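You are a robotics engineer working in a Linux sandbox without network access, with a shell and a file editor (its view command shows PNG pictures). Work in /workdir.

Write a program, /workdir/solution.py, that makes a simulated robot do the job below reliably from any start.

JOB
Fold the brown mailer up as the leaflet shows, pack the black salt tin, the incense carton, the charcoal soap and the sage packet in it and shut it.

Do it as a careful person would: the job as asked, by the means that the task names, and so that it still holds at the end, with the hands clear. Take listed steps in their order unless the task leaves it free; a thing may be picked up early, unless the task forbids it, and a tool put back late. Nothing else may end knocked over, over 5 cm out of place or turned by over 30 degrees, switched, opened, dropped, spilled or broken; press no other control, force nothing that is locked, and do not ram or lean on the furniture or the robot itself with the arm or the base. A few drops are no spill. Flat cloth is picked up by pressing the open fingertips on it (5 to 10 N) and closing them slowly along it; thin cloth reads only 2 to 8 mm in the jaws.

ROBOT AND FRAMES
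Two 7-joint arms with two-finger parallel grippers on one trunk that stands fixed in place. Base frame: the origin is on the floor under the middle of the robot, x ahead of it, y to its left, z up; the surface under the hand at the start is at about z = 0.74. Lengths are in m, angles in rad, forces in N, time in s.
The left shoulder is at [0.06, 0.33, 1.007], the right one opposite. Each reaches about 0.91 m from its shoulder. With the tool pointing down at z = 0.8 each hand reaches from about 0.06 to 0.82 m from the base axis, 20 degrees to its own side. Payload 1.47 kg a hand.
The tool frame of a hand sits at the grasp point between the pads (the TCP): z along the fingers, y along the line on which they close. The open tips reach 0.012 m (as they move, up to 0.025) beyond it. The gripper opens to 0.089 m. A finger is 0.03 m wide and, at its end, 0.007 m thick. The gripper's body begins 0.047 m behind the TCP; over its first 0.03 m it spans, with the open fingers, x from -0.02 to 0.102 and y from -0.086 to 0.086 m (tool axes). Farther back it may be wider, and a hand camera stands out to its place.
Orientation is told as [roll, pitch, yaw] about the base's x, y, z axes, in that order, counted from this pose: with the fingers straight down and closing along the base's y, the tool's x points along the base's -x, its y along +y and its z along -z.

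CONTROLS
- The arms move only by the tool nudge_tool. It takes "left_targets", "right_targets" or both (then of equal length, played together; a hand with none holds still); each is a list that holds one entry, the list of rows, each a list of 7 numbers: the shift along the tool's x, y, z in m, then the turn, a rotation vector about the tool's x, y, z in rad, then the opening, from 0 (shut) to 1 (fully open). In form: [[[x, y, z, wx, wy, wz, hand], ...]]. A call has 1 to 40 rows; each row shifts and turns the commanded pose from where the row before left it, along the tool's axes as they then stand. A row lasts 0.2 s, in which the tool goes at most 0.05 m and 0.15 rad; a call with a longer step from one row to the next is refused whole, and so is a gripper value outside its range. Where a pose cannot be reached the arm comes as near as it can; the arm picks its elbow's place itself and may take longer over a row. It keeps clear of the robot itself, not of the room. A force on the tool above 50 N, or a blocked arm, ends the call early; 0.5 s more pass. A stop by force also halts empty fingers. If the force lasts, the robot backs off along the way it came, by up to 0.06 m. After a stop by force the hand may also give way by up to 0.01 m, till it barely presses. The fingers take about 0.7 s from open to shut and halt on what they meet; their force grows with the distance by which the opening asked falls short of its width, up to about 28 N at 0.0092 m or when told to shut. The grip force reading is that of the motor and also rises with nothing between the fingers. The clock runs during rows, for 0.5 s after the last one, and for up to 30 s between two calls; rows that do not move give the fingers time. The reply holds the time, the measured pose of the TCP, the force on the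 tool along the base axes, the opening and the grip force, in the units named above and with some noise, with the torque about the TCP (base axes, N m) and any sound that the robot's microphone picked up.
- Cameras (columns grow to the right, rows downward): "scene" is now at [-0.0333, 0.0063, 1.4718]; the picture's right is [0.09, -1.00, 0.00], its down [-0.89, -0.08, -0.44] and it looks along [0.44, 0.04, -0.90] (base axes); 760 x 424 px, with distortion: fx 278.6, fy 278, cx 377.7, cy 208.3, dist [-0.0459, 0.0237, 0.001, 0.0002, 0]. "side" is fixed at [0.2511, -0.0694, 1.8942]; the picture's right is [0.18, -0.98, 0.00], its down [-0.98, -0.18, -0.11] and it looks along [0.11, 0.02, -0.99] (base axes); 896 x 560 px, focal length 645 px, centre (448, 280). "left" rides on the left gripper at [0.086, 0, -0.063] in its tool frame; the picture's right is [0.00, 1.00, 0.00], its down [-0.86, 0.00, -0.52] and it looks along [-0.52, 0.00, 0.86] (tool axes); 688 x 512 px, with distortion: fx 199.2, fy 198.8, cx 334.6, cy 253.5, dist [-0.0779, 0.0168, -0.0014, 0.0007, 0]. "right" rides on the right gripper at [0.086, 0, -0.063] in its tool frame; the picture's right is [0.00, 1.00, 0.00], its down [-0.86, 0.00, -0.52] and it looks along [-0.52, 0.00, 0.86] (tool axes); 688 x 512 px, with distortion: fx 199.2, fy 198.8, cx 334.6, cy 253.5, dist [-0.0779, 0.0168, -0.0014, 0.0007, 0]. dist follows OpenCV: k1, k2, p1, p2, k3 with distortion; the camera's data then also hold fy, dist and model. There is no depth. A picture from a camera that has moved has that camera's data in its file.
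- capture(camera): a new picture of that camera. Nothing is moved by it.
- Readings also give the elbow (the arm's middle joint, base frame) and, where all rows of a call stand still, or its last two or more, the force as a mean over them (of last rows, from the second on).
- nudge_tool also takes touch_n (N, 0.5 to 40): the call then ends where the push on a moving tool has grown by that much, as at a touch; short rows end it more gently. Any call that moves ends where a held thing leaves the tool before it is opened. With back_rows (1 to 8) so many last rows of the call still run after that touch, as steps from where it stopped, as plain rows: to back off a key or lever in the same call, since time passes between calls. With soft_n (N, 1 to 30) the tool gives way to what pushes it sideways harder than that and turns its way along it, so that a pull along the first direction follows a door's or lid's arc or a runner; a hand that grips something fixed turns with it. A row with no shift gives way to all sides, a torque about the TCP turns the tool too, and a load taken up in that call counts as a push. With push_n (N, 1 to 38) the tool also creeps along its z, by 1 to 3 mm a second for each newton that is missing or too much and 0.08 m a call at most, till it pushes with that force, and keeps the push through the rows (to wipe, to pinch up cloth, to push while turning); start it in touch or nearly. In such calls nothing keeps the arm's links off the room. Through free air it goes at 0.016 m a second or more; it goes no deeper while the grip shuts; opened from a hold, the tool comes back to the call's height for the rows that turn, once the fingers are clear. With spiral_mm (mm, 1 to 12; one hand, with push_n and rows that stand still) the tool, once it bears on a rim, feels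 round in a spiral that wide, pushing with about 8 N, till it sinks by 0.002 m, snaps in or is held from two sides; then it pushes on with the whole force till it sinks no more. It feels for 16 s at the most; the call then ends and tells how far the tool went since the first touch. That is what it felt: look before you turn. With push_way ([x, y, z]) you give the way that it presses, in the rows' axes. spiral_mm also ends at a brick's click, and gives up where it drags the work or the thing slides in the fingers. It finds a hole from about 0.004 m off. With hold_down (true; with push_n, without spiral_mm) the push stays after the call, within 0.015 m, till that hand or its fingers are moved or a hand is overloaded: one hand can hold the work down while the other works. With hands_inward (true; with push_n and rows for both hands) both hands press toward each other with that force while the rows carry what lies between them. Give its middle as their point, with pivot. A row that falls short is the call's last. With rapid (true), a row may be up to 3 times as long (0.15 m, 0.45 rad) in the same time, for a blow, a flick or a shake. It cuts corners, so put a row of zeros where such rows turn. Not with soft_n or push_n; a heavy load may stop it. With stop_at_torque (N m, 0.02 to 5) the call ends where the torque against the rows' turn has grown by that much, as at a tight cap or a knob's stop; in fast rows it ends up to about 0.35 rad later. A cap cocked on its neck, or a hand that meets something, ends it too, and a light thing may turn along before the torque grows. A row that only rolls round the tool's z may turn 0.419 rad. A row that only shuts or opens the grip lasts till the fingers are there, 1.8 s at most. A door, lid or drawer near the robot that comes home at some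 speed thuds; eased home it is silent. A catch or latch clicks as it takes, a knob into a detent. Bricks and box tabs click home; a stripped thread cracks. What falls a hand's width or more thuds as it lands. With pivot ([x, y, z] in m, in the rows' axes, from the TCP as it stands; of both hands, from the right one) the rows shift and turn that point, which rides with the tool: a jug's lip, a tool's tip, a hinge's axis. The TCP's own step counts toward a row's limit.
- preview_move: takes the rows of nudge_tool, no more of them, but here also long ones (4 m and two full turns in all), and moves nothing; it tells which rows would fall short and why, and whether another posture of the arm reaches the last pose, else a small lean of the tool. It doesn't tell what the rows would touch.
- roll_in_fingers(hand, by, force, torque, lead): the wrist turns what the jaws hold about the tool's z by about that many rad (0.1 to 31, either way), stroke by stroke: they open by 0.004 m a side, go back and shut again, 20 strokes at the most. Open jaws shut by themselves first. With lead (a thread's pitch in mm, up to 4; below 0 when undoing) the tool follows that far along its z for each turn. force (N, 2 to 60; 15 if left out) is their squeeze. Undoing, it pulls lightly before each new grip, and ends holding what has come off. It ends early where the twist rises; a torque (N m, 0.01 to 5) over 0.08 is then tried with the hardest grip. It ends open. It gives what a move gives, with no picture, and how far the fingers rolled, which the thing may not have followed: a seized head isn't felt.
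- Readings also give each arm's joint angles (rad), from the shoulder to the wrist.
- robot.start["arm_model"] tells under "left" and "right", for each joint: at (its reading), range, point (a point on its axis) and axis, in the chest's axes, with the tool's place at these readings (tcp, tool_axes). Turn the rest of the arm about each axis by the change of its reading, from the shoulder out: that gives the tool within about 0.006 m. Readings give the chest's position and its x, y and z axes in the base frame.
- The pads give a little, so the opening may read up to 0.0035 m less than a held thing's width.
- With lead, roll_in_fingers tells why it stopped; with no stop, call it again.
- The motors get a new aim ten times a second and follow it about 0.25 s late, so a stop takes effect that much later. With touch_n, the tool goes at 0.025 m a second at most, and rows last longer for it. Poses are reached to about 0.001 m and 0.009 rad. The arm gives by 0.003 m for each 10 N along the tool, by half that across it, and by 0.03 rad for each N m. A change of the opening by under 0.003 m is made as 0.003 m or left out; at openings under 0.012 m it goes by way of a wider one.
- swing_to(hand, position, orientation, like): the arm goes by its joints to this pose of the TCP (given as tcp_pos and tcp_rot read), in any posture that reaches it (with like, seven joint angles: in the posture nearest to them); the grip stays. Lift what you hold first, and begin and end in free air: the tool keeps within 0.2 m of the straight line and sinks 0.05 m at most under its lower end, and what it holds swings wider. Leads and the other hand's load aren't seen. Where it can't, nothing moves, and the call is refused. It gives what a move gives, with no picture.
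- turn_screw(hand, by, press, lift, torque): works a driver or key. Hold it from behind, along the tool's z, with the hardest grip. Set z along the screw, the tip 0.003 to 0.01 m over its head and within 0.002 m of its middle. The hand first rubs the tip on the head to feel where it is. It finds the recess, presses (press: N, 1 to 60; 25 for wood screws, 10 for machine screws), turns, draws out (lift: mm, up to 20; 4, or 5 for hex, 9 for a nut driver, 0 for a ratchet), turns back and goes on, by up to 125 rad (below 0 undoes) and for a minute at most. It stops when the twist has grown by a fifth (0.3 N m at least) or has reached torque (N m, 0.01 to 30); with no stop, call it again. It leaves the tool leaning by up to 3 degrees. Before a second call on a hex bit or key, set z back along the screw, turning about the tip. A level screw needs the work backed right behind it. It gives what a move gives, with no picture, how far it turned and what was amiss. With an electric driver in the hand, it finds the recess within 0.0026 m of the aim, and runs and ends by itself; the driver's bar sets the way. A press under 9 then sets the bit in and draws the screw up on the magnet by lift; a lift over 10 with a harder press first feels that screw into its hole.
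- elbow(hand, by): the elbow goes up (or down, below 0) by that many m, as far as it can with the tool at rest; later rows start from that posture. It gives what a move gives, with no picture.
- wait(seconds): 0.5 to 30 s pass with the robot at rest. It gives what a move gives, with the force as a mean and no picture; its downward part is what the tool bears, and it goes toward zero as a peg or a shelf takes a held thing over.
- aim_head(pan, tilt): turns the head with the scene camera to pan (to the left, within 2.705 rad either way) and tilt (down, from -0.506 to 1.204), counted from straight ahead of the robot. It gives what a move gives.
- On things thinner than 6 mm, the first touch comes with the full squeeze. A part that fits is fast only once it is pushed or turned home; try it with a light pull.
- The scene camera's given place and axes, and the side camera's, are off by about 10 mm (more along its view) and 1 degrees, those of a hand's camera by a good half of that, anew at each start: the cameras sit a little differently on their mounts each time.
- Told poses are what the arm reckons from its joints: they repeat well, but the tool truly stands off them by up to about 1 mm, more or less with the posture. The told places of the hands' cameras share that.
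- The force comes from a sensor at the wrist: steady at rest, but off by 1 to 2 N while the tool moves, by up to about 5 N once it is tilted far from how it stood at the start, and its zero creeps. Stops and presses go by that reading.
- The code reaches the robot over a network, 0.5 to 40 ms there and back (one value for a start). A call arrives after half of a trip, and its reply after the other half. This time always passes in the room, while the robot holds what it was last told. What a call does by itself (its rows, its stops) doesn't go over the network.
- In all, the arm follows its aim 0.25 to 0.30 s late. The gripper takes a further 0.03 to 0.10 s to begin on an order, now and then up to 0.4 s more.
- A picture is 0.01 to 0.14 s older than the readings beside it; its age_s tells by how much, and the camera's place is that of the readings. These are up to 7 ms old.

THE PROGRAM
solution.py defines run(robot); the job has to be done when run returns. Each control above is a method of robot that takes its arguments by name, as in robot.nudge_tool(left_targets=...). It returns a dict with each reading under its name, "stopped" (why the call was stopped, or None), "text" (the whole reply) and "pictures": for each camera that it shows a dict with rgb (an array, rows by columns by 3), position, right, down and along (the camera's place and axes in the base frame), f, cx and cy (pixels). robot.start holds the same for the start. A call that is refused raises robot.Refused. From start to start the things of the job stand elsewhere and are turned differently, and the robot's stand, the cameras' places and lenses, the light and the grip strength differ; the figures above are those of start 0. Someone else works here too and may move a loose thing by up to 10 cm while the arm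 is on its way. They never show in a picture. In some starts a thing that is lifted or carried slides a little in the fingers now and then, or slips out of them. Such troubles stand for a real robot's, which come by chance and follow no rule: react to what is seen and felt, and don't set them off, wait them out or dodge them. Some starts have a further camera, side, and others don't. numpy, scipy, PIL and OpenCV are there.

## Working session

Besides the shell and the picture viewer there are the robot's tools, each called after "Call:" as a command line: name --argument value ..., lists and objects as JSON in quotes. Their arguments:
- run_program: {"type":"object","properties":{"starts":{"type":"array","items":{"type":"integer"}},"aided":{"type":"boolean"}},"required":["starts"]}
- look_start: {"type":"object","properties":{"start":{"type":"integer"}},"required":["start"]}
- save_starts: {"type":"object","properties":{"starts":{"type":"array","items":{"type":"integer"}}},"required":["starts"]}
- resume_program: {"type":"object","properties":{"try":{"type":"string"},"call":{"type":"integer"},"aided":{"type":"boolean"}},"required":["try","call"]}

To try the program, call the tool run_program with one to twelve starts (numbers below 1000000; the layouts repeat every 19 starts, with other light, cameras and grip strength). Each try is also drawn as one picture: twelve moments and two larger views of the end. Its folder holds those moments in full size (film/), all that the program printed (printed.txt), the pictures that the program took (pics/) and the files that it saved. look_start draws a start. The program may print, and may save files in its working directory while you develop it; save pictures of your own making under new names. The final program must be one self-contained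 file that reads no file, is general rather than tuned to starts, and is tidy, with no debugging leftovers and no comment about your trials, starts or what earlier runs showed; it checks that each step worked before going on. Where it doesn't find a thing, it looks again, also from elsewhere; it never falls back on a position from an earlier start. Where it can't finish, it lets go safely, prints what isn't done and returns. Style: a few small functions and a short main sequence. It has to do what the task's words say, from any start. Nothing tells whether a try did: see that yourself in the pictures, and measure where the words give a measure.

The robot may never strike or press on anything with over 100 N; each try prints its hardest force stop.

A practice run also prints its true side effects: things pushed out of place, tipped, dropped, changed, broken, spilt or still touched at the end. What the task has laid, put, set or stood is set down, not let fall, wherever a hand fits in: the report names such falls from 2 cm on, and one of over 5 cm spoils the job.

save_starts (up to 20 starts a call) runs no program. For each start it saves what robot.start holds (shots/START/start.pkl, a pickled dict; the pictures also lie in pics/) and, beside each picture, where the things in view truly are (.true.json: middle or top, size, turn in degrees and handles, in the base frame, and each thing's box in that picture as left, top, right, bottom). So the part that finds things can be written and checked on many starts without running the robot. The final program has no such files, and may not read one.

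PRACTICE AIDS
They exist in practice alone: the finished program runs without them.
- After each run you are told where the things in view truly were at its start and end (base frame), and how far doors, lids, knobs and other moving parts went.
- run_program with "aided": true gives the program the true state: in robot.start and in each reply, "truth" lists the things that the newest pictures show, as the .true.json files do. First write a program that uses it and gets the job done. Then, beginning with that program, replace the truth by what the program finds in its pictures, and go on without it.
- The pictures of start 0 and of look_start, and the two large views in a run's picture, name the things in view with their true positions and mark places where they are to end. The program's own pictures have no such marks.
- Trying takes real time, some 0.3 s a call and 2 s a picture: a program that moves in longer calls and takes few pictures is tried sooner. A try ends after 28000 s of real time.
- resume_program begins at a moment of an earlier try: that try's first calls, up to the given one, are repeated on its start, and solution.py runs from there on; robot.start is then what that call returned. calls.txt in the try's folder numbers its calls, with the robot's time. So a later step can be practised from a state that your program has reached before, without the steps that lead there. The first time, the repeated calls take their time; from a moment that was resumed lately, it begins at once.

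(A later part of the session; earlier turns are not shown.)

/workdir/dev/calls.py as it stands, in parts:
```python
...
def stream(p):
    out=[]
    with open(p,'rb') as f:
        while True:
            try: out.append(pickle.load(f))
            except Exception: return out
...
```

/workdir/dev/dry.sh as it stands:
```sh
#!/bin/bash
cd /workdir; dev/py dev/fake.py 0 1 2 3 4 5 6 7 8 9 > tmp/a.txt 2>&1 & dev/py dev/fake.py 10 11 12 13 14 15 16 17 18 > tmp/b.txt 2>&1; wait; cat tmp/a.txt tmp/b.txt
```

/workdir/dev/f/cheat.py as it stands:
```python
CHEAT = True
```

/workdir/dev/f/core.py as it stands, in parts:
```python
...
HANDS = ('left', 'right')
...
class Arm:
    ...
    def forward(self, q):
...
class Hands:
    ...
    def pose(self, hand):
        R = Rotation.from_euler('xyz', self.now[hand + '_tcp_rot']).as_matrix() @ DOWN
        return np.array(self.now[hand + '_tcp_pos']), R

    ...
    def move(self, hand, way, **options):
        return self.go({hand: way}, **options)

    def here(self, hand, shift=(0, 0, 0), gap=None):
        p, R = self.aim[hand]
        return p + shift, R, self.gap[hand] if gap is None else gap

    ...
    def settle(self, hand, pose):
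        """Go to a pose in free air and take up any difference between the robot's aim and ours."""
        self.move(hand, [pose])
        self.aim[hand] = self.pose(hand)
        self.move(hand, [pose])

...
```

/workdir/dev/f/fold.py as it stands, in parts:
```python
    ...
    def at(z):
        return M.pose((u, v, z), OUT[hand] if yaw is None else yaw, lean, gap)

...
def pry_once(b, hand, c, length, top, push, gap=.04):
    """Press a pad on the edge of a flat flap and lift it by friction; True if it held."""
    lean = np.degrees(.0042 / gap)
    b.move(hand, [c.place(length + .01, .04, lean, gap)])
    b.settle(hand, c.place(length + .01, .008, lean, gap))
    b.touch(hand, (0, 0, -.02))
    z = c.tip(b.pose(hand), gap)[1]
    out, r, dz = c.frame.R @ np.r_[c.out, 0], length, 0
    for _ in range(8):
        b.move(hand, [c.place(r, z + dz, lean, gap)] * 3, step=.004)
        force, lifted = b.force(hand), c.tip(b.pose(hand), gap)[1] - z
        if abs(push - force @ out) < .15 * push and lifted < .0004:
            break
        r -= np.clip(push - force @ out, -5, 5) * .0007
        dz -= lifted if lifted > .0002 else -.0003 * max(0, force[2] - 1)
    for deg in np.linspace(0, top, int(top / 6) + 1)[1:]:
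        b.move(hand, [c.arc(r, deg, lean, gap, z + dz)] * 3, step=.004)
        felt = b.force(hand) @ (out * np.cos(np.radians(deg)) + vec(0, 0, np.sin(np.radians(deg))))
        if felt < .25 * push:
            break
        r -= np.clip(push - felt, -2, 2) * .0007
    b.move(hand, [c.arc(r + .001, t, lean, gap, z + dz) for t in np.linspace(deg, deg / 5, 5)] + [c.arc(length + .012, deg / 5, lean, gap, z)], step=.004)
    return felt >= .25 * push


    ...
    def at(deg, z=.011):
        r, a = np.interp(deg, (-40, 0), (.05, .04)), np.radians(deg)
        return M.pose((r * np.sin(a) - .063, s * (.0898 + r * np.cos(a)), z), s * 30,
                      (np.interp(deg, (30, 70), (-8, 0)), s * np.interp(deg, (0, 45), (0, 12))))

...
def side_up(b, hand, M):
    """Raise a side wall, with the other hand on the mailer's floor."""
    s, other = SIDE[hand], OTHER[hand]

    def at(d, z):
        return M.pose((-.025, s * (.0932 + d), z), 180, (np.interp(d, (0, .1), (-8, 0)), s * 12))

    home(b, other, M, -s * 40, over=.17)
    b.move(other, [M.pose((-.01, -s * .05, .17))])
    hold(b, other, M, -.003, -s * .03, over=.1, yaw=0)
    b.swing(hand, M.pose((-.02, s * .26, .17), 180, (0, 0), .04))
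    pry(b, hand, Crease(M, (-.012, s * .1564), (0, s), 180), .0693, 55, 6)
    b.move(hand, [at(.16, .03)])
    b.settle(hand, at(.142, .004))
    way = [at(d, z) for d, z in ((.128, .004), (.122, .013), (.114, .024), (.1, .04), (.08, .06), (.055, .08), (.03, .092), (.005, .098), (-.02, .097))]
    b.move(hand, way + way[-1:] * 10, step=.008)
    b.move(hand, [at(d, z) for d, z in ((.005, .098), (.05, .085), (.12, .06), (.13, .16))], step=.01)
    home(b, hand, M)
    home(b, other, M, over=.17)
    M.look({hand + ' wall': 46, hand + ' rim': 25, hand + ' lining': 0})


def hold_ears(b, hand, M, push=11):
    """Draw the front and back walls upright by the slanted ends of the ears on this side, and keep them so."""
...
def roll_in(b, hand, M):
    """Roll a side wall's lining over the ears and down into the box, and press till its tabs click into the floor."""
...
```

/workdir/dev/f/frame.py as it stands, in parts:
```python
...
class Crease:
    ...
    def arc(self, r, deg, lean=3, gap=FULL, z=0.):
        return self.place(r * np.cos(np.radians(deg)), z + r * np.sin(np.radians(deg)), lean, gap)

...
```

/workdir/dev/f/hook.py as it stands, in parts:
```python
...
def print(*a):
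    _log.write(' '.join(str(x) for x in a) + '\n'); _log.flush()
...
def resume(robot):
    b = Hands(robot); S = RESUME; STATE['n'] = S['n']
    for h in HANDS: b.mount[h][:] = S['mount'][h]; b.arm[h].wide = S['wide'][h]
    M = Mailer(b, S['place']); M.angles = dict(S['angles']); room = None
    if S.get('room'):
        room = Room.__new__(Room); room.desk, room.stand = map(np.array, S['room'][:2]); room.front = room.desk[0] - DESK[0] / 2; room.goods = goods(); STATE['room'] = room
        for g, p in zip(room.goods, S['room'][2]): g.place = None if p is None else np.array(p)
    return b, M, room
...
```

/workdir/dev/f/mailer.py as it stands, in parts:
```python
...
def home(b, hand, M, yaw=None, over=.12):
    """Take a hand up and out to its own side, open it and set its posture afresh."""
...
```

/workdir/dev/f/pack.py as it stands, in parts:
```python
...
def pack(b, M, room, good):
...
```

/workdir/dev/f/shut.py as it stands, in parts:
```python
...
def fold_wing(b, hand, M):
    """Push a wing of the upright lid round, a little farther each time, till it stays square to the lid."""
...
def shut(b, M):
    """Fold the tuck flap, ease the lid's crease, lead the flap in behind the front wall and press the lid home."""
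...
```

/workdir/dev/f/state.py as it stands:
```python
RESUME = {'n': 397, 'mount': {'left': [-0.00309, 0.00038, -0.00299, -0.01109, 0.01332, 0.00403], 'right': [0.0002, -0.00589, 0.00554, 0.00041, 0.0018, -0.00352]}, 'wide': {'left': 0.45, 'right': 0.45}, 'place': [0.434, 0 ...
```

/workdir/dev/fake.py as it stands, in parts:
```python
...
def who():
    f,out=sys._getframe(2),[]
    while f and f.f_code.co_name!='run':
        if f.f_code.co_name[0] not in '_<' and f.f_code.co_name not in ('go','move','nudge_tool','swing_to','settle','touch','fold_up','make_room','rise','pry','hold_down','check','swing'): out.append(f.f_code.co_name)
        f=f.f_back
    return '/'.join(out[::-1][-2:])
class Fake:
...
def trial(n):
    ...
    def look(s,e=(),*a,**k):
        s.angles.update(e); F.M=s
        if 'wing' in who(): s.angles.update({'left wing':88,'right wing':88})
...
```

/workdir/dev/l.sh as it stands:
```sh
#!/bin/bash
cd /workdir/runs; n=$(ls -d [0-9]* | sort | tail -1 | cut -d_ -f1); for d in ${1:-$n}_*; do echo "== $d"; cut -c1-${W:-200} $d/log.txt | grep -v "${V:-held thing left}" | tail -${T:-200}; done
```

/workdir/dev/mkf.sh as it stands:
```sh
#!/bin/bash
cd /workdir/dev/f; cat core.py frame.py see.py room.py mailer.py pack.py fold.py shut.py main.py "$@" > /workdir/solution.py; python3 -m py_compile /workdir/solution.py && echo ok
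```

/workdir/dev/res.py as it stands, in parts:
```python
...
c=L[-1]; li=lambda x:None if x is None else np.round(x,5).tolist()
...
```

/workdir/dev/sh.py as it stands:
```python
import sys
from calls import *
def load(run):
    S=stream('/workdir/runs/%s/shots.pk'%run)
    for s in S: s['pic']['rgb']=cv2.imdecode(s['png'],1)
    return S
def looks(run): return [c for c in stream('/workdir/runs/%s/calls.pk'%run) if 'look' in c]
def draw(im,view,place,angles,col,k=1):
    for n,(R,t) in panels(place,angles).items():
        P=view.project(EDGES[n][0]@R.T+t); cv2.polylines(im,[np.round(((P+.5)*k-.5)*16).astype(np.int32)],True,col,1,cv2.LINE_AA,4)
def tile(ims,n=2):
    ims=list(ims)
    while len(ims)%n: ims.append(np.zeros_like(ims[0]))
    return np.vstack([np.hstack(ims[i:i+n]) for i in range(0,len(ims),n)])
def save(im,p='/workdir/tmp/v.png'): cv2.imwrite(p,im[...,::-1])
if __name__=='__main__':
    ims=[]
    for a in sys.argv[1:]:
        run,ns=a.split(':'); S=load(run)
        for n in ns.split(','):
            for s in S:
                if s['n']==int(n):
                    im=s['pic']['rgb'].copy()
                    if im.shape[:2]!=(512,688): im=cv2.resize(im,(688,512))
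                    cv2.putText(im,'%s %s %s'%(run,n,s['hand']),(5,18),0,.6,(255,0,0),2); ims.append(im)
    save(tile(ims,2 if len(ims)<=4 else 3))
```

```bash
cd /workdir; python3 - <<'E'
import re
p='dev/f/fold.py'; s=open(p).read()
s=s.replace("""    b.move(hand, [c.arc(r + .001, t, lean, gap, z + dz) for t in np.linspace(deg, deg / 5, 5)] + [c.arc(length + .012, deg / 5, lean, gap, z)], step=.004)
""","""    b.move(hand, [c.arc(r + .002, deg * .6, lean, gap, z + dz), c.arc(length + .012, deg / 3, lean, gap, z)], step=.005)
""")
s=s.replace("""        return M.pose((-.025, s * (.0932 + d), z), 180, (np.interp(d, (0, .1), (-8, 0)), s * 12))
""","""        return M.pose((-.025, s * (.0932 + d), z), 180, (np.interp(d, (0, .1), (-8, 0)), s * np.interp(d, (.06, .12), (12, 22))))
""")
s=s.replace("""    b.move(hand, [at(.16, .03)])
    b.settle(hand, at(.142, .004))
    way = [at(d, z) for d, z in ((.128, .004), (.122, .013), (.114, .024), (.1, .04), (.08, .06), (.055, .08), (.03, .092), (.005, .098), (-.02, .097))]
    b.move(hand, way + way[-1:] * 10, step=.008)
""","""    b.move(hand, [b.here(hand, (0, 0, .015)), at(.16, .04)])
    b.settle(hand, at(.145, .004))
    way = [at(d, z) for d, z in ((.131, .004), (.122, .013), (.113, .024), (.1, .04), (.08, .06), (.055, .08), (.03, .092), (.005, .098), (-.02, .097))]
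    b.move(hand, way + way[-1:] * 10, step=.008, touch_n=12)
""")
open(p,'w').write(s)
E
cat dev/res.py; cat dev/fake.py | head -120; dev/dry.sh
```

```text
"""res.py RUN N [fit] -> dev/f/state.py with the state at the last look up to call N"""
from calls import *
run,n=sys.argv[1],int(sys.argv[2]); L=[c for c in stream('/workdir/runs/%s/calls.pk'%run) if 'look' in c and c['look']<=n]
A={}
for c in L: A.update({k:v for k,v in c['true'][1].items() if abs(v)>2 or k in A})
c=L[-1]; li=lambda x:None if x is None else np.round(x,5).tolist()
fit=len(sys.argv)>3
S=dict(n=n,mount={h:li(m) for h,m in c['mount'].items()},wide={h:float(c.get('wide',{}).get(h,.45)) for h in HANDS},place=li(c['place'] if fit or c['true'][0] is None else c['true'][0]),
  angles={k:float(v) for k,v in (c['angles'] if fit else {**c['angles'],**A}).items()},room=c.get('room') and (li(c['room'][0]),li(c['room'][1]),[li(p) for p in c['room'][2]]))
open('/workdir/dev/f/state.py','w').write('RESUME = %r\n'%S); print(c['look'],c['who'],S['place'],{k:round(v) for k,v in S['angles'].items()})
import pickle, sys, numpy as np, box
src=''.join(open('/workdir/dev/f/%s.py'%f).read() for f in 'core frame see room mailer pack fold shut main'.split())
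exec(compile(src,'sol','exec'))
np.set_printoptions(suppress=True,precision=2,linewidth=200)
L=pickle.load(open('/workdir/tmp/layouts.pkl','rb'))
_G={}
def cloud(p,R,g):
    k=round(g,2)
    if k not in _G: _G[k]=np.vstack([v[::7] for v in box.gripper(min(k,FULL)).values()])
    return _G[k]@R.T+p
def who():
    f,out=sys._getframe(2),[]
    while f and f.f_code.co_name!='run':
        if f.f_code.co_name[0] not in '_<' and f.f_code.co_name not in ('go','move','nudge_tool','swing_to','settle','touch','fold_up','make_room','rise','pry','hold_down','check','swing'): out.append(f.f_code.co_name)
        f=f.f_back
    return '/'.join(out[::-1][-2:])
class Fake:
    class Refused(Exception): pass
    def __init__(s,n):
        s.start=pickle.load(open('/workdir/shots/%d/start.pkl'%n,'rb')); s.A={h:Arm(s.start['arm_model'][h],np.array(s.start['chest position'])) for h in HANDS}
        s.q={h:np.array(s.start[h+'_joint angles']) for h in HANDS}; s.g={h:FULL for h in HANDS}; s.aim={h:s.A[h].forward(s.q[h])[:2] for h in HANDS}; s.worst={}; s.low=[]; s.t=0; s.n=0
    def note(s,k,v,h):
        key=(k,who()+':'+h[0]); s.worst[key]=min(s.worst.get(key,9),v)
    def check(s,h):
        p,R,J,pts=s.A[h].forward(s.q[h]); X=cloud(p,R,s.g[h]); q=s.q[h]
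        s.note('room',s.room.free(X).min(),h); s.note('elbow',.615-np.abs(pts[3:6,1]-s.room.desk[1]).max()-.115,h)
        m=np.minimum(q-s.A[h].range[:,0],s.A[h].range[:,1]-q); s.note('j%d'%(m.argmin()+1),m.min(),h); s.note('ik',-np.linalg.norm(p-s.aim[h][0]),h)
        o=OTHER[h]; Y=cloud(*s.A[o].forward(s.q[o])[:2],s.g[o])
        if np.linalg.norm(p-Y[0])<.35: s.note('hands',cKDTree(Y).query(X)[0].min(),h)
        lo=X[X[:,2]<TABLE+.028]; w=who()
        if len(lo) and not any(k in w for k in('pick','set_down','park','pack')):
            if s.M is not None and 'slide' not in w: s.low.append((lo[::3]-s.M.point(0,0,0))@s.M.R)
            for g in s.room.goods:
                if g.place is not None: s.note('goods',apart(lo,placed(along(g.outline,.01)[0],g.place)).min(),h)
    def reply(s,stopped=None):
        s.n+=1; r={'stopped':stopped,'heard':'click'}
        for h in HANDS:
            p,R=s.A[h].forward(s.q[h])[:2]; z=p[2]+R[2,2]*reach(s.g[h])-TABLE
            r.update({h+'_tcp_pos':p,h+'_tcp_rot':Rotation.from_matrix(R@DOWN).as_euler('xyz'),h+'_force':[0,0,max(0,(.003-z)*2400)],h+'_opening':s.g[h],h+'_joint angles':s.q[h],h+'_gripper_force':7})
        return r
    def nudge_tool(s,touch_n=None,**k):
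        T={h:k[h+'_targets'][0] for h in HANDS if h+'_targets' in k}; s.t+=.5
        for i in range(len(list(T.values())[0])):
            s.t+=.2
            for h,rows in T.items():
                r=np.array(rows[i]); assert np.linalg.norm(r[:3])<=.05 and np.linalg.norm(r[3:6])<=.15,(who(),r)
                p,R=s.aim[h]; P,Q=s.aim[h]=p+R@r[:3],R@turned(r[3:6]); s.g[h]=r[6]*FULL
                if np.abs(r[:6]).max()<1e-7: continue
                for _ in range(3):
                    a,B,J,pts=s.A[h].forward(s.q[h]); s.q[h]=s.q[h]+J.T@np.linalg.solve(J@J.T+1e-5*np.eye(6),np.r_[P-a,rotvec(Q@B.T)])
                s.check(h)
        if touch_n:
            for h in T:
                p,R=s.aim[h]; z=p[2]+R[2,2]*reach(s.g[h])-TABLE
                if z<.002:
                    P=p+(0,0,.002-z); s.aim[h]=P,R
                    for _ in range(3):
                        a,B,J,pts=s.A[h].forward(s.q[h]); s.q[h]=s.q[h]+J.T@np.linalg.solve(J@J.T+1e-5*np.eye(6),np.r_[P-a,rotvec(R@B.T)])
                    if h==list(T)[-1]: return s.reply('touch')
        return s.reply()
    def swing_to(s,hand,position,orientation,like):
        q0=s.q[hand].copy(); s.t+=2
        for t in np.linspace(0,1,14)[1:]:
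            s.q[hand]=q0+(np.array(like)-q0)*t; s.aim[hand]=s.A[hand].forward(s.q[hand])[:2]; s.check(hand)
        s.note('ik',-np.linalg.norm(s.aim[hand][0]-position),hand)
        return s.reply()
    def wait(s,seconds): return s.reply()
def trial(n):
    p,desk,stand,G=L[n]; F=Fake(n); F.M=None
    R=Room.__new__(Room); R.desk=desk.copy(); R.desk[0]=np.round((desk[0]-.29)/.05)*.05+.29; R.front=R.desk[0]-.29; R.stand=stand+(R.desk[0]-desk[0],0,0)*np.array([.5,0,0]); R.goods=goods(); F.room=R
    state={'p':p.copy()}; g=globals()
    Hands.view=lambda s,h:None
    def init(s,*a): s.__dict__=R.__dict__
    Room.__init__=init
    Room.find=lambda s,good,*a,**k: G[good.name].copy() if good.place is None else good.place
    def look(s,e=(),*a,**k):
        s.angles.update(e); F.M=s
        if 'wing' in who(): s.angles.update({'left wing':88,'right wing':88})
    Mailer.look=look
    def search(v,a,pl,sp):
        if 'calibrate' not in who()+sys._getframe(1).f_code.co_name: state['p']=pl
        return state['p']
    g['search_mailer']=search; g['fit_mailer']=lambda v,p,a,*x,**k:(p,a,0,0)
    g['pry']=lambda *a:pry_once(*a)
    if 'patch' in g: patch(F)
    run(F)
    lim={'room':.012,'elbow':.01,'joint':.12,'ik':-.002,'goods':.015,'hands':.0015}
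    print(n,'t %d n %d'%(F.t,F.n),' '.join('%s[%s]=%.0f'%(*k,v*1e3) for k,v in F.worst.items() if v<lim.get(k[0],.1)),flush=True)
    return F
if __name__=='__main__':
    for n in map(int,sys.argv[1:]): F=trial(n)
    pickle.dump(np.vstack(F.low),open('/workdir/tmp/low.pkl','wb'))
0 t 771 n 475 room[survey:r]=5 j4[front_wall:l]=93 j4[front_ear:l]=16 room[back_ear:r]=9
1 t 766 n 475 elbow[side_up:l]=7 elbow[shut/back_stop:l]=5 elbow[shut:l]=5
2 t 789 n 492 elbow[park/pick:l]=10 elbow[slide:l]=10 elbow[front_ear:l]=10
3 t 766 n 475 elbow[park/pick:l]=10 elbow[front_ear:l]=10
4 t 766 n 475 elbow[survey:l]=10 elbow[back_ear:l]=3 elbow[front_ear:l]=10 elbow[side_up:l]=-5 elbow[shut/back_stop:l]=-7 elbow[shut:l]=-7 elbow[shut/home:l]=4
5 t 783 n 492 
6 t 737 n 457 elbow[front_ear:l]=10 j4[pack/pick:r]=77
7 t 763 n 475 
8 t 768 n 475 elbow[slide:l]=10 j7[front_wall:l]=91 elbow[front_ear:l]=10
9 t 764 n 475 
10 t 818 n 503 elbow[survey:l]=10 elbow[home:l]=-4 elbow[front_wall/home:l]=-1 elbow[front_ear:l]=10
11 t 790 n 492 elbow[back_ear:l]=9 elbow[side_up:l]=2 elbow[shut/back_stop:l]=0 elbow[shut:l]=0
12 t 788 n 492 elbow[side_up:l]=7 elbow[shut/back_stop:l]=5 elbow[shut:l]=5
13 t 760 n 474 
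14 t 824 n 507 elbow[survey:l]=5 elbow[home:l]=7 elbow[park/pick:l]=10 elbow[front_wall/home:l]=-10 elbow[back_ear/home:l]=4
15 t 808 n 509 
16 t 815 n 506 
17 t 759 n 474 
18 t 812 n 506 
```

```bash
cd /workdir; cat > tmp/t3.py <<'E'
import fake, sys, numpy as np
from fake import *
old=Fake.check
def check(s,h):
    old(s,h); p,R,J,pts=s.A[h].forward(s.q[h]); d=.615-np.abs(pts[3:6,1]-s.room.desk[1])-.115
    if d.min()<.004: print(s.n,who(),h,d*1e3,'tcp',p,'q',s.q[h],'wide',)
Fake.check=check
for n in map(int,sys.argv[1:]):
    F=trial(n); print(F.M.place,F.room.desk)
E
dev/py tmp/t3.py 4 14 | awk '{k=$1; if(k!=p)print; p=k}' | cut -c1-200
```

```text
153 back_ear left [48.31  2.59  2.59] tcp [0.49 0.29 0.86] q [ 0.13  0.04 -0.29  2.43  0.97  0.82  0.68] wide
225 side_up left [44.21 -5.49 -5.49] tcp [0.41 0.34 0.8 ] q [-0.1   0.01 -0.1   2.58  0.59  0.73 -0.68] wide
448 shut/back_stop left [38.12  3.35  3.35] tcp [0.53 0.31 0.92] q [-0.1   0.41  0.    1.62  0.26  1.6   0.02] wide
469 shut left [31.74 -7.46 -7.46] tcp [0.54 0.31 0.91] q [-0.12  0.56  0.    1.46  0.31  1.69 -0.25] wide
4 t 766 n 475 elbow[survey:l]=10 elbow[back_ear:l]=3 elbow[front_ear:l]=10 elbow[side_up:l]=-5 elbow[shut/back_stop:l]=-7 elbow[shut:l]=-7 elbow[shut/home:l]=4
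[0.44 0.08 0.  ] [ 0.59 -0.11  0.  ]
139 front_wall/home left [ -0.4  209.27 209.27] tcp [0.37 0.11 0.92] q [ 0.81 -0.37 -0.12  2.59 -0.25  0.77  2.43] wide
140 front_wall/home left [ -9.36 199.43 199.43] tcp [0.37 0.12 0.95] q [ 0.76 -0.42 -0.11  2.54 -0.22  0.89  2.36] wide
14 t 824 n 507 elbow[survey:l]=5 elbow[home:l]=7 elbow[park/pick:l]=10 elbow[front_wall/home:l]=-10 elbow[back_ear/home:l]=4
[0.4  0.04 0.  ] [ 0.49 -0.12  0.  ]
```

```bash
cd /workdir; sed -i "s/s.note('elbow',.615-np.abs(pts\[3:6,1\]-s.room.desk\[1\]).max()-.115,h)/s.note('elbow',(.615-np.abs(pts[3:6,1]-s.room.desk[1])-(.115,.08,.08)).min(),h)/" dev/fake.py; dev/py dev/res.py 067_start0 289; cat > dev/f/e.py <<'E'
def run(robot):
    b, M, room = resume(robot)
    for hand in HANDS:
        side_up(b, hand, M)
    hold_ears(b, 'right', M)
    roll_in(b, 'left', M)
    home(b, 'right', M, over=.17)
    M.look()
    roll_in(b, 'right', M)
    for hand in HANDS:
        home(b, hand, M, over=.17)
    M.look()
    for good in room.goods:
        pack(b, M, room, good)
    for hand in HANDS:
        fold_wing(b, hand, M)
    shut(b, M)
E
dev/mkf.sh hook.py cheat.py state.py e.py; grep -n "" runs/067_start0/calls.txt | sed -n '284,294p' | cut -c1-150
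```

```text
289 fold_up/front_ear [0.377, 0.113, -1.0] {'front': 76, 'left front ear': 83, 'right front ear': 60, 'tuck': 7, 'back': 72, 'lid': 4, 'left back ear': 82, 'right back ear': 92}
ok
284:284 403.3 s nudge_tool
285:285 404.4 s nudge_tool
286:286 406.2 s nudge_tool
287:287 411.6 s swing_to
288:288 411.6 s capture
289:289 411.6 s capture
290:290 411.9 s capture
291:291 412.7 s nudge_tool
292:292 413.7 s nudge_tool
293:293 414.9 s nudge_tool
294:294 415.7 s swing_to
```

Call:
resume_program --try "067_start0" --call 290 --aided true

```text
start 0: the program ran to its end; ended at 1021 s after 376 calls; force stops 0; side effects: none; picture: runs/068_start0/film.png
truly, at the start (base frame, m): brown mailer middle [0.389, -0.002, 0.741], turned -90.0 degrees; black salt tin middle [0.355, 0.302, 0.749], turned -117.0 degrees; brown mailer inside top [0.393, -0.002, 0.743], turned -90.0 degrees; incense carton middle [0.323, 0.426, 0.749], turned -26.0 degrees; charcoal soap middle [0.357, -0.302, 0.749], turned -95.0 degrees; sage packet middle [0.313, -0.397, 0.749], turned 138.0 degrees; leaflet middle [0.595, -0.393, 0.873], turned -77.0 degrees; brown mailer right lid wing middle [0.563, -0.107, 0.741], turned to 0.0 degrees (shut 90.0, open 0.0); brown mailer right back ear middle [0.475, -0.117, 0.741], turned to 0.0 degrees (shut 90.0, open 0.0); brown mailer right inner wall middle [0.389, -0.196, 0.741], turned to 0.0 degrees (shut 90.0, open 0.0); brown mailer right wall top middle [0.389, -0.162, 0.741], turned to 0.0 degrees (shut 90.0, open 0.0); brown mailer left inner wall middle [0.389, 0.192, 0.741], turned to 0.0 degrees (shut 90.0, open 0.0); brown mailer left wall top middle [0.389, 0.158, 0.741], turned to 0.0 degrees (shut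 90.0, open 0.0); brown mailer left outer wall middle [0.389, 0.123, 0.741], turned to -0.0 degrees (shut 90.0, open 0.0); brown mailer right outer wall middle [0.389, -0.127, 0.741], turned to -0.0 degrees (shut 90.0, open 0.0); brown mailer left back ear middle [0.475, 0.113, 0.741], turned to 0.0 degrees (shut 90.0, open 0.0)
truly, at the end (base frame, m): brown mailer middle [0.348, 0.11, 0.741], turned -90.0 degrees; black salt tin middle [0.717, 0.357, 0.75], turned -109.0 degrees; brown mailer inside top [0.352, 0.11, 0.743], turned -90.0 degrees; incense carton middle [0.369, 0.17, 0.752], turned -3.0 degrees; charcoal soap middle [0.373, 0.052, 0.752], turned 1.0 degrees; sage packet middle [0.319, 0.11, 0.752], turned 89.0 degrees; brown mailer left lid wing middle [0.359, 0.194, 0.842], turned to 86.0 degrees (shut 90.0, open 0.0); brown mailer right lid wing middle [0.358, 0.026, 0.842], turned to 85.0 degrees (shut 90.0, open 0.0); brown mailer left wall top middle [0.348, 0.201, 0.804], turned to 94.0 degrees (shut 90.0, open 0.0); brown mailer right wall top middle [0.348, 0.02, 0.804], turned to 93.4 degrees (shut 90.0, open 0.0); brown mailer left outer wall middle [0.348, 0.204, 0.773], turned to 89.6 degrees (shut 90.0, open 0.0); brown mailer right outer wall middle [0.348, 0.017, 0.773], turned to 89.6 degrees (shut 90.0, open 0.0); brown mailer left front ear middle [0.317, 0.201, 0.772], turned to 89.5 degrees (shut 90.0, open 0.0); brown mailer left inner wall middle [0.348, 0.197, 0.773], turned to 85.3 degrees (shut 90.0, open 0.0); brown mailer right front ear middle [0.316, 0.02, 0.772], turned to 89.5 degrees (shut 90.0, open 0.0); brown mailer right inner wall middle [0.348, 0.024, 0.773], turned to 85.9 degrees (shut 90.0, open 0.0)
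truly, parts that move: brown mailer right lid wing turns from 90 (shut) to 0 (open) degrees: 0 at the start, -1.4 to 88.5 on the way, 85 at the end; brown mailer right back ear turns from 90 (shut) to 0 (open) degrees: 0 at the start, -1.6 to 133.1 on the way, 89.5 at the end; brown mailer right inner wall turns from 90 (shut) to 0 (open) degrees: 0 at the start, 0 to 107.8 on the way, 85.9 at the end; brown mailer right wall top turns from 90 (shut) to 0 (open) degrees: 0 at the start, -0.3 to 99.7 on the way, 93.4 at the end; brown mailer left inner wall turns from 90 (shut) to 0 (open) degrees: 0 at the start, 0 to 108.2 on the way, 85.3 at the end; brown mailer left wall top turns from 90 (shut) to 0 (open) degrees: 0 at the start, -0.2 to 98.2 on the way, 94 at the end; brown mailer left outer wall turns from 90 (shut) to 0 (open) degrees: -0 at the start, -0 to 91.6 on the way, 89.6 at the end; brown mailer right outer wall turns from 90 (shut) to 0 (open) degrees: -0 at the start, -0 to 91.1 on the way, 89.6 at the end
```

```bash
cd /workdir; dev/l.sh
```

```text
== 068_start0
302 side_up/hold e[ 1.4 -1.4 -0.3] lbe=82/75 rbe=81/92 rfe=83/60
332 side_up e[-0.4  1.2 -0.4] lbe=82/98 ll=16/28 lr=11/2 lw=47/47
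346 side_up/hold e[-0.6  0.4 -0.3] lbe=82/90 lfe=83/20 ll=16/24 lr=11/4 rbe=81/82
377 side_up e[-1.6  3.7 -0.7] lfe=83/128 ll=16/30 lr=11/-1 rfe=83/59 rl=17/54 rr=8/5 rw=47/42
    cheat
393 hold_ears e[-1.2  0.1 -0.2] back=90/90 front=91/91 lid=-3/-3 rbe=85/74 rfe=87/74 rl=17/-23 rw=37/38 tuck=10/13
  #408 roll_in: heard: click, click
423  e[-1.   4.1 -0.2] ll=89/39 lr=91/65 lw=90/96 lid=0/4
    cheat
  #438 roll_in: heard: click, click
457  e[-0.8 -1.9 -0.7] lfe=90/81 lr=91/69 rbe=90/82 rfe=90/84 rl=90/22 rr=89/67
461 find incense carton e [0.2 0.3 0. ]
466 pick incense carton left [  0.59    0.431 334.   ] 0.0356 5.0
471 pack e[-0.7  2.2 -0.5] back=89/85 lbe=90/79 ll=88/21 lr=91/82 lid=0/7
480 pack e[-0.4  1.8 -0.7] lr=91/78 lid=0/5 rr=89/81
486 find charcoal soap e [ 0.9 -0.1  1. ]
491 pick charcoal soap right [  0.358  -0.302 266.   ] 0.038 18.6
496 pack e[ 0.5 -0.3 -0.1] back=89/85 lid=0/6 rbe=90/76 rfe=90/75 rl=90/108 rr=89/76
507 pack e[-0.7  0.1 -0.2] back=89/84 front=91/123 lr=91/77 lid=0/8 rr=89/79
513 find sage packet e [ 1.7 -0.1 -2. ]
518 pick sage packet right [ 0.315 -0.397 46.   ] 0.0716 7.2
523 pack e[-0.8 -0.9 -0.2] back=89/85 front=91/142 lfe=90/96 ll=88/107 lid=0/6
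532 pack e[-0.5  0.2 -0.2] back=89/84 front=91/129 lr=91/85 lid=0/9 rr=89/79
538 find black salt tin e [-0.9  0.5  0. ]
544 pick black salt tin left [ 0.629  0.32  40.   ] 0.0428 0.0
549 pack e[-1.2  1.1 -0. ] back=89/85 front=91/98 lid=0/6 rr=89/93
558 pack e[-1.   1.3 -0. ] back=89/84 front=91/100 lfe=90/96 lr=91/82 lid=0/7 rr=89/75
572 fold_wing/hold_wall e[-0.2 -0.4 -0.2] back=89/85 front=91/117 lid=0/7 rbe=90/80 rl=86/90 rr=94/23
580 fold_wing e[ 0.6 -1.7  0.5] lbe=90/78 lr=91/62 lg=81/82 rfe=90/86 rr=94/66
584 fold_wing e[ 0.7 -1.5  0.4] lr=91/59 lg=86/86 rfe=90/84 rr=94/72
594 fold_wing e[-1.  -1.8 -0.2] lfe=90/80 ll=88/34 lr=91/64 rfe=90/84 rl=86/22 rr=93/66 rw=90/95
606 fold_wing/hold_wall e[-0.9  3.1 -0.2] lbe=90/83 lfe=90/80 lr=95/57 lw=90/94 lid=0/5
    cheat
614 fold_wing e[-0.2 -0.2  0.5] lr=95/86 rbe=90/77 rr=93/75 rg=82/88
618 fold_wing e[-0.2 -0.4  0.5] lr=95/90 rr=93/85 rg=85/90
628 fold_wing e[-2.1  0.3 -0.5] lg=86/71 rfe=90/85 rl=86/185 rr=93/88 rg=85/65
636 shut e[-4.2  0.8  0.8] back=89/84 lbe=90/83 lr=95/120 lid=0/5 rbe=90/75 rg=85/89
    cheat
653 shut e[ 0.2 -1.5  0.6] back=91/87 front=90/163 lfe=90/143 lg=88/79 lid=59/67 rfe=90/132 rg=88/87 tuck=103/89
664 shut e[-0.9 -2.5 -0.4] lbe=90/38 lfe=90/81 lr=94/100 lg=86/106 rr=93/58 rw=90/96 rg=85/108
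    cheat
```

View /workdir/runs/068_start0/film.png

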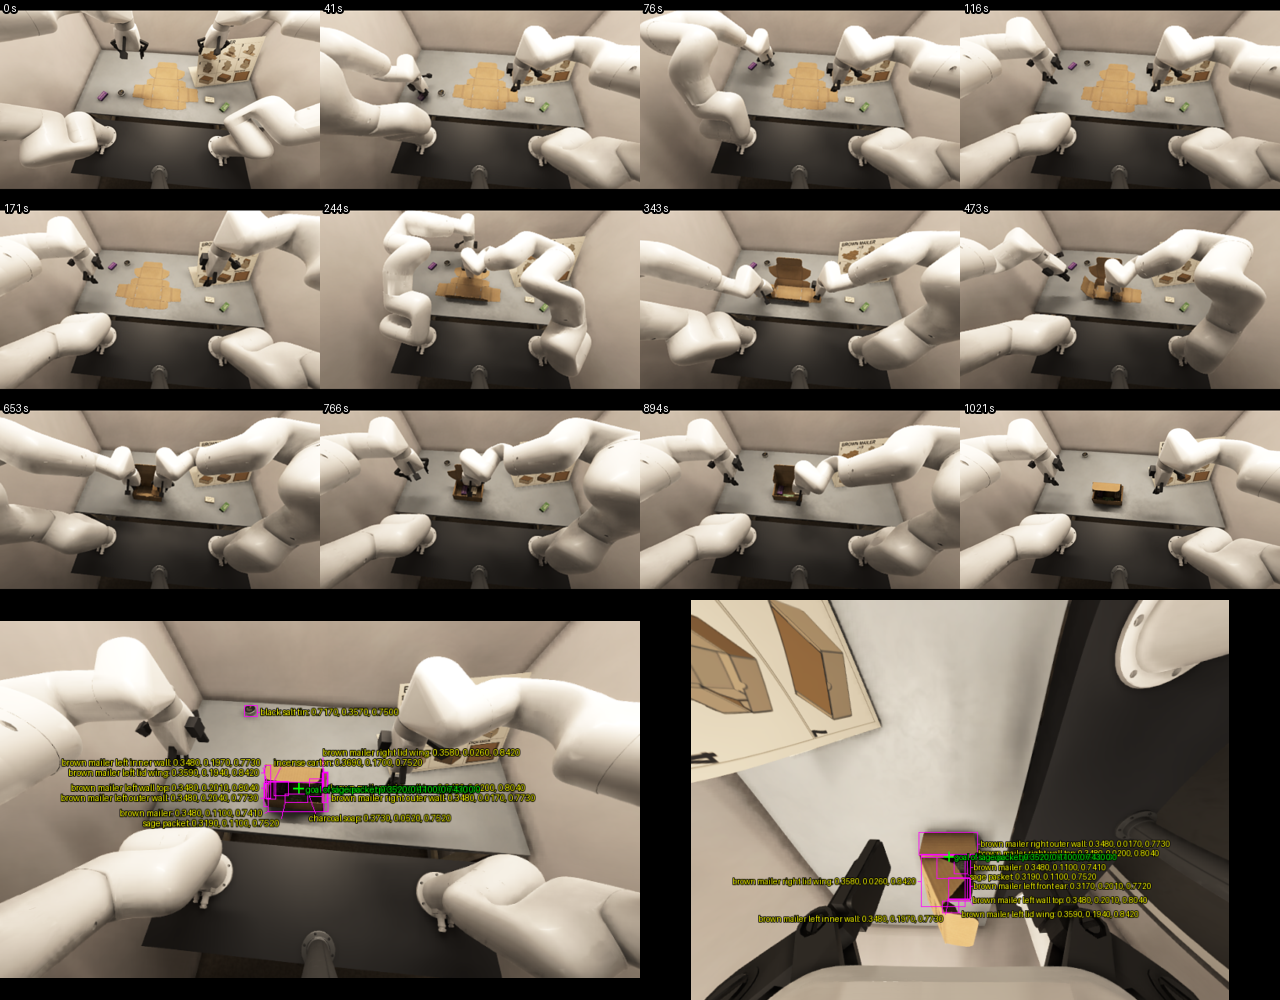

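```bash
cd /workdir; dev/py dev/calls.py 068_start0 533 548 l; dev/py dev/calls.py 068_start0 629 666 lr; dev/py - <<'E'
from calls import *
for c in stream('runs/068_start0/calls.pk'):
    if 533<=c.get('n',0)<=548: print(c['n'],c['who'],c['left_opening'],c['left_gripper_force'],c['left_ft_torque'],np.degrees(c['left_tcp_rot']).round(0))
E
```

```text
534 home nu |l tip[-28.4 262.1 199.3] g89 F[ 0.5 -0.3  0.8]
535 swing sw |l tip[-28.4 262.2 199.2] g89 F[0.4 0.  0.5]
536 swing sw |l tip[250.7 214.  199.8] g89 F[0.1 0.3 0.6]
537 pick nu |l tip[249.6 214.8  90.1] g89 F[ 0.1 -0.2  0.6]
539 pick nu |l tip[249.2 213.7  35.2] g79 F[ 0.1 -0.4  0.8]
540 pick nu |l tip[249.8 214.   11.5] g79 F[ 0.2 -0.3  0.6]
541 pick nu |l tip[249.8 213.7  11.1] g53 F[ 0.4 -0.6  0.2]
542 pick nu |l tip[250.1 214.1  11.2] g46 F[ 0.2 -0.4  0.3]
543 pick nu |l tip[250.1 214.2  10.9] g43 F[ 0.2 -0.4  0.4]
544 pick nu |l tip[249.5 214.   39.8] g43 F[-0.1 -0.4  0.6]
545 pack nu |l tip[249.2 214.1 131.1] g43 F[-0.   0.1  0.5]
546 swing sw |l tip[-40.1 240.8 130.5] g43 F[ 0.4 -0.5  0.5]
547 pack nu |l tip[15.6  0.1 90.5] g43 F[ 0.2 -0.2  0.9]
630 swing sw |l tip[ 96.  223.6 159.4] g89 F[ 0.9 -0.2  0.3] |r tip[ -31.7 -260.9  199.6] g89 F[-0.1  0.3 -1.2]
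631 back_stop nu |l tip[ 94.6 169.4  49.5] g0 F[1.2 0.1 0.5] |r tip[ -32.  -261.   199.6] g89 F[-0.   0.5 -1.3]
632 settle nu |l tip[88.5 -0.1 35.1] g0 F[ 1.  -0.1  0.2] |r tip[ -32.  -261.   199.6] g89 F[-0.1  0.6 -1.4]
633 settle nu |l tip[88.  -0.9 34.6] g0 F[0.8 0.  0.6] |r tip[ -31.9 -260.9  199.7] g89 F[ 0.1  0.5 -1.4]
634 back_stop nu |l tip[68.9 -0.7 35.2] g0 F[ 1.7 -0.2  1.1] |r tip[ -31.9 -260.9  199.6] g89 F[-0.   0.7 -1.4]
  look 636 [ 0.368  0.11  -1.   ] {'back': 89, 'left back ear': 90, 'left wing': 86, 'right back ear': 90, 'left lining': 85, 'left rim': 95, 'left wall': 90, 'right wing': 85, 'right lining': 86}
638 swing sw |l tip[70.6 -0.7 34.9] g0 F[ 1.1 -0.2  0.8] |r tip[ -30.5 -200.   282.6] g89 F[ 0.1  0.4 -1.3]
639 settle nu |l tip[70.6 -0.6 34.9] g0 F[ 1.  -0.4  0.6] |r tip[ 46.6   0.5 249.3] g30 F[ 0.4  0.7 -1.9]
640 settle nu |l tip[70.6 -0.7 34.9] g0 F[ 0.8 -0.4  0.6] |r tip[ 47.7  -0.4 249.6] g30 F[ 0.1  0.4 -1.3]
641 shut nu |l tip[70.6 -0.7 34.9] g0 F[ 1.  -0.2  0.5] |r tip[ 47.   -0.6 234.9] g30 F[-0.3  0.6 -0.7]
642 touch nu |l tip[70.6 -0.7 34.9] g0 F[ 0.9 -0.4  0.6] |r tip[ 47.7  -0.5 230.8] g30 F[-0.3  0.9 -0.6]
643 shut nu |l tip[70.7 -0.6 35. ] g0 F[2.  0.1 0.7] |r tip[ -2.7   0.2 187.7] g30 F[-1.8 -0.4  2.2]
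644 shut nu |l tip[70.6 -0.7 34.9] g0 F[ 1.  -0.3  0.6] |r tip[-73.7   0.1 107. ] g30 F[-1.1  1.2  0.7]
645 shut nu |l tip[71.1 -0.6 35.1] g0 F[ 2.6 -0.2  0.8] |r tip[-79.7  -0.1  65.4] g30 F[-2.9  0.7  0.4]
646 shut nu |l tip[71.1 -0.6 35.1] g0 F[ 3.4 -0.   0.7] |r tip[-72.4  -0.3  98. ] g30 F[-2.4 -0.  -0.1]
647 shut nu |l tip[71.1 -0.6 35.2] g0 F[3.3 0.1 1. ] |r tip[-61.5   0.1  89.4] g30 F[-2.9  0.   0.5]
648 shut nu |l tip[71.1 -0.6 35.2] g0 F[ 3.3 -0.   1.1] |r tip[-62.1  -0.1  80.1] g30 F[-2.3  0.4  0.6]
649 shut nu |l tip[71.1 -0.6 35.2] g0 F[ 3.3 -0.   0.9] |r tip[-60.4   0.2  70.8] g30 F[-2.5  0.5  0.5]
650 shut nu |l tip[71.1 -0.6 35.1] g0 F[3.1 0.1 1. ] |r tip[-61.8   0.1  63.7] g30 F[-1.8  0.7  0.2]
651 shut nu |l tip[70.5 -0.7 34.9] g0 F[ 1.5 -0.1  1. ] |r tip[-71.4  -0.1  64.7] g30 F[-0.8  0.9 -0.3]
  look 653 [ 0.369  0.11  -1.   ] {'tuck': 103, 'back': 91, 'front': 90, 'lid': 59, 'left back ear': 90, 'right wing': 88, 'left wing': 88, 'right back ear': 90, 'right front ear': 90, 'left lining': 85, 'left front ear': 90}
655 shut nu |l tip[70.1 -0.6 35.1] g0 F[2.4 0.2 0.9] |r tip[-30.9  -1.2 140.3] g30 F[-1.   1.1 -0.1]
656 shut nu |l tip[69.8 -0.6 35. ] g0 F[1.6 0.4 0.4] |r tip[-35.3  -1.8  60.7] g30 F[-1.7  1.  -0.3]
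657 shut nu |l tip[ 90.1 219.6 150.3] g0 F[0.3 0.2 0.4] |r tip[-35.   -1.7  60.8] g30 F[-0.5  0.8 -1. ]
658 home nu |l tip[-33.4 257.6 199. ] g89 F[0.3 0.3 0.4] |r tip[-34.9  -1.7  60.9] g30 F[-0.1  0.7 -1.3]
659 swing sw |l tip[-32.2 258.4 200. ] g89 F[0.6 0.  0.8] |r tip[-35.   -1.7  60.9] g30 F[-1.2  0.7 -0.3]
660 rise nu |l tip[-32.2 258.3 200. ] g89 F[0.7 0.  0.7] |r tip[-35.   -2.  145.1] g30 F[-0.4  1.  -1.4]
661 home nu |l tip[-32.2 258.4 200. ] g89 F[0.7 0.1 0.7] |r tip[-34.8  -2.4 199.1] g89 F[ 0.3  0.7 -1.5]
662 swing sw |l tip[-32.3 258.4 200. ] g89 F[0.3 0.1 0.4] |r tip[ -27.  -262.   200.1] g89 F[ 0.1  0.6 -1.5]
  look 664 [0.348 0.11  0.   ] {'left wing': 86, 'right wing': 85, 'left rim': 94, 'right rim': 93, 'left wall': 90, 'right wall': 90, 'left front ear': 90, 'left lining': 85, 'right front ear': 90, 'left back ear': 90}
534 pack/home 0.0888 0.1 [0.05, 0.09, 0.0] [ 0.  0. 38.]
535 pack/home/swing 0.0888 0.0 [0.0, 0.06, 0.0] [ 0.  0. 38.]
536 pack/pick/swing 0.0888 0.0 [-0.04, 0.04, 0.01] [  0. -15.  40.]
537 pack/pick 0.0888 0.1 [0.03, 0.03, 0.02] [  0. -15.  40.]
539 pack/pick 0.0788 0.1 [0.05, 0.05, 0.02] [  0. -15.  40.]
540 pack/pick 0.0788 0.1 [0.04, 0.05, 0.02] [  0. -15.  40.]
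541 pack/pick 0.0528 0.1 [0.1, 0.06, 0.03] [  0. -15.  40.]
542 pack/pick 0.0456 0.0 [0.07, 0.04, 0.02] [  0. -15.  40.]
543 pack/pick 0.0428 0.0 [0.06, 0.05, 0.02] [  0. -15.  40.]
544 pack/pick 0.0428 0.0 [0.05, 0.0, 0.01] [  0. -15.  40.]
545 pack 0.0428 0.0 [-0.01, 0.01, 0.0] [  0. -15.  40.]
546 pack/swing 0.0428 0.1 [0.07, 0.08, 0.01] [ -8. -13.  30.]
547 pack 0.0428 0.0 [0.03, 0.06, 0.0] [  0. -15.  -1.]
```

```bash
cd /workdir; dev/py dev/sh.py 068_start0:538,548,635,636,652,653; ls dev/; cat dev/e22.py 2>/dev/null | tail -70
```

```text
box.py
calls.py
core.py
data.py
dbg.py
dry.sh
e1.py
e10.py
e11.py
e12.py
e13.py
e14.py
e15.py
e16.py
e17.py
e18.py
e19.py
e2.py
e20.py
e21.py
e22.py
e23.py
e24.py
e3.py
e4.py
e5.py
e6.py
e7.py
e8.py
e9.py
f
fake.py
fold.py
frame.py
jl.py
keep
kin.py
l.sh
last.sh
lib0.py
log.sh
mk.sh
mkf.sh
mont.py
pack.py
py
res.py
room.py
see.py
sh.py
shut.py
simik.py
vis.py
def run(robot):
    b = Hands(Loud(robot)); M = true_frame(b); h = 'right'
    back_stop(b, M); M = true_frame(b)
    b.swing(h, M.pose((-.03, -.2, .27), -20, (0, 0), .03))
    b.settle(h, tuck_pose(M, 1, 10, -.02))
    b.move(h, [tuck_pose(M, 1, 10, -.005)])
    b.touch(h, (0, 0, -.012), 4); print(M.tip(b.pose(h), .03), chain(1, 10))
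    way = [(1, 10), (3, 75), (50, 80), (69, 82), (53, 86), (54, 104), (59, 106), (64, 110), (68, 109)]
    for p, q in zip(way, way[1:]):
        stop = b.move(h, [tuck_pose(M, *x) for x in np.linspace(p, q, 10)], step=.008, touch_n=25)
        ang(b, ('left', 'right', 'side'), '%d %s %s %s' % (b.robot.n, q, b.force(h), b.force('left')))
        if stop: return
    b.move(h, [b.here(h, M.R @ vec(-.01, 0, .002))], step=.003); ang(b, ('left', 'right', 'side'), 'free')
    print('calls', b.robot.n)
    if TH['brown mailer lid']['now'] > 58:
        b.move(h, [M.pose((-.085, 0, .14), 0, (-10, 0), .03), M.pose((-.03, 0, .14), 0, (0, 0), .03)]); ang(b, ('left', 'right', 'side'), 'free')
        for z in (.1, .085, .075, .068, .064, .061):
            stop = b.move(h, [M.pose((-.035, 0, z), 0, (0, 0), .03)], touch_n=12); ang(b, ('left', 'right', 'side'), '%s %s' % (z, b.force(h)))
            if stop: break
        rise(b, h, .95); b.robot.wait(seconds=5); ang(b, ('left', 'right', 'side'), 'end')
```

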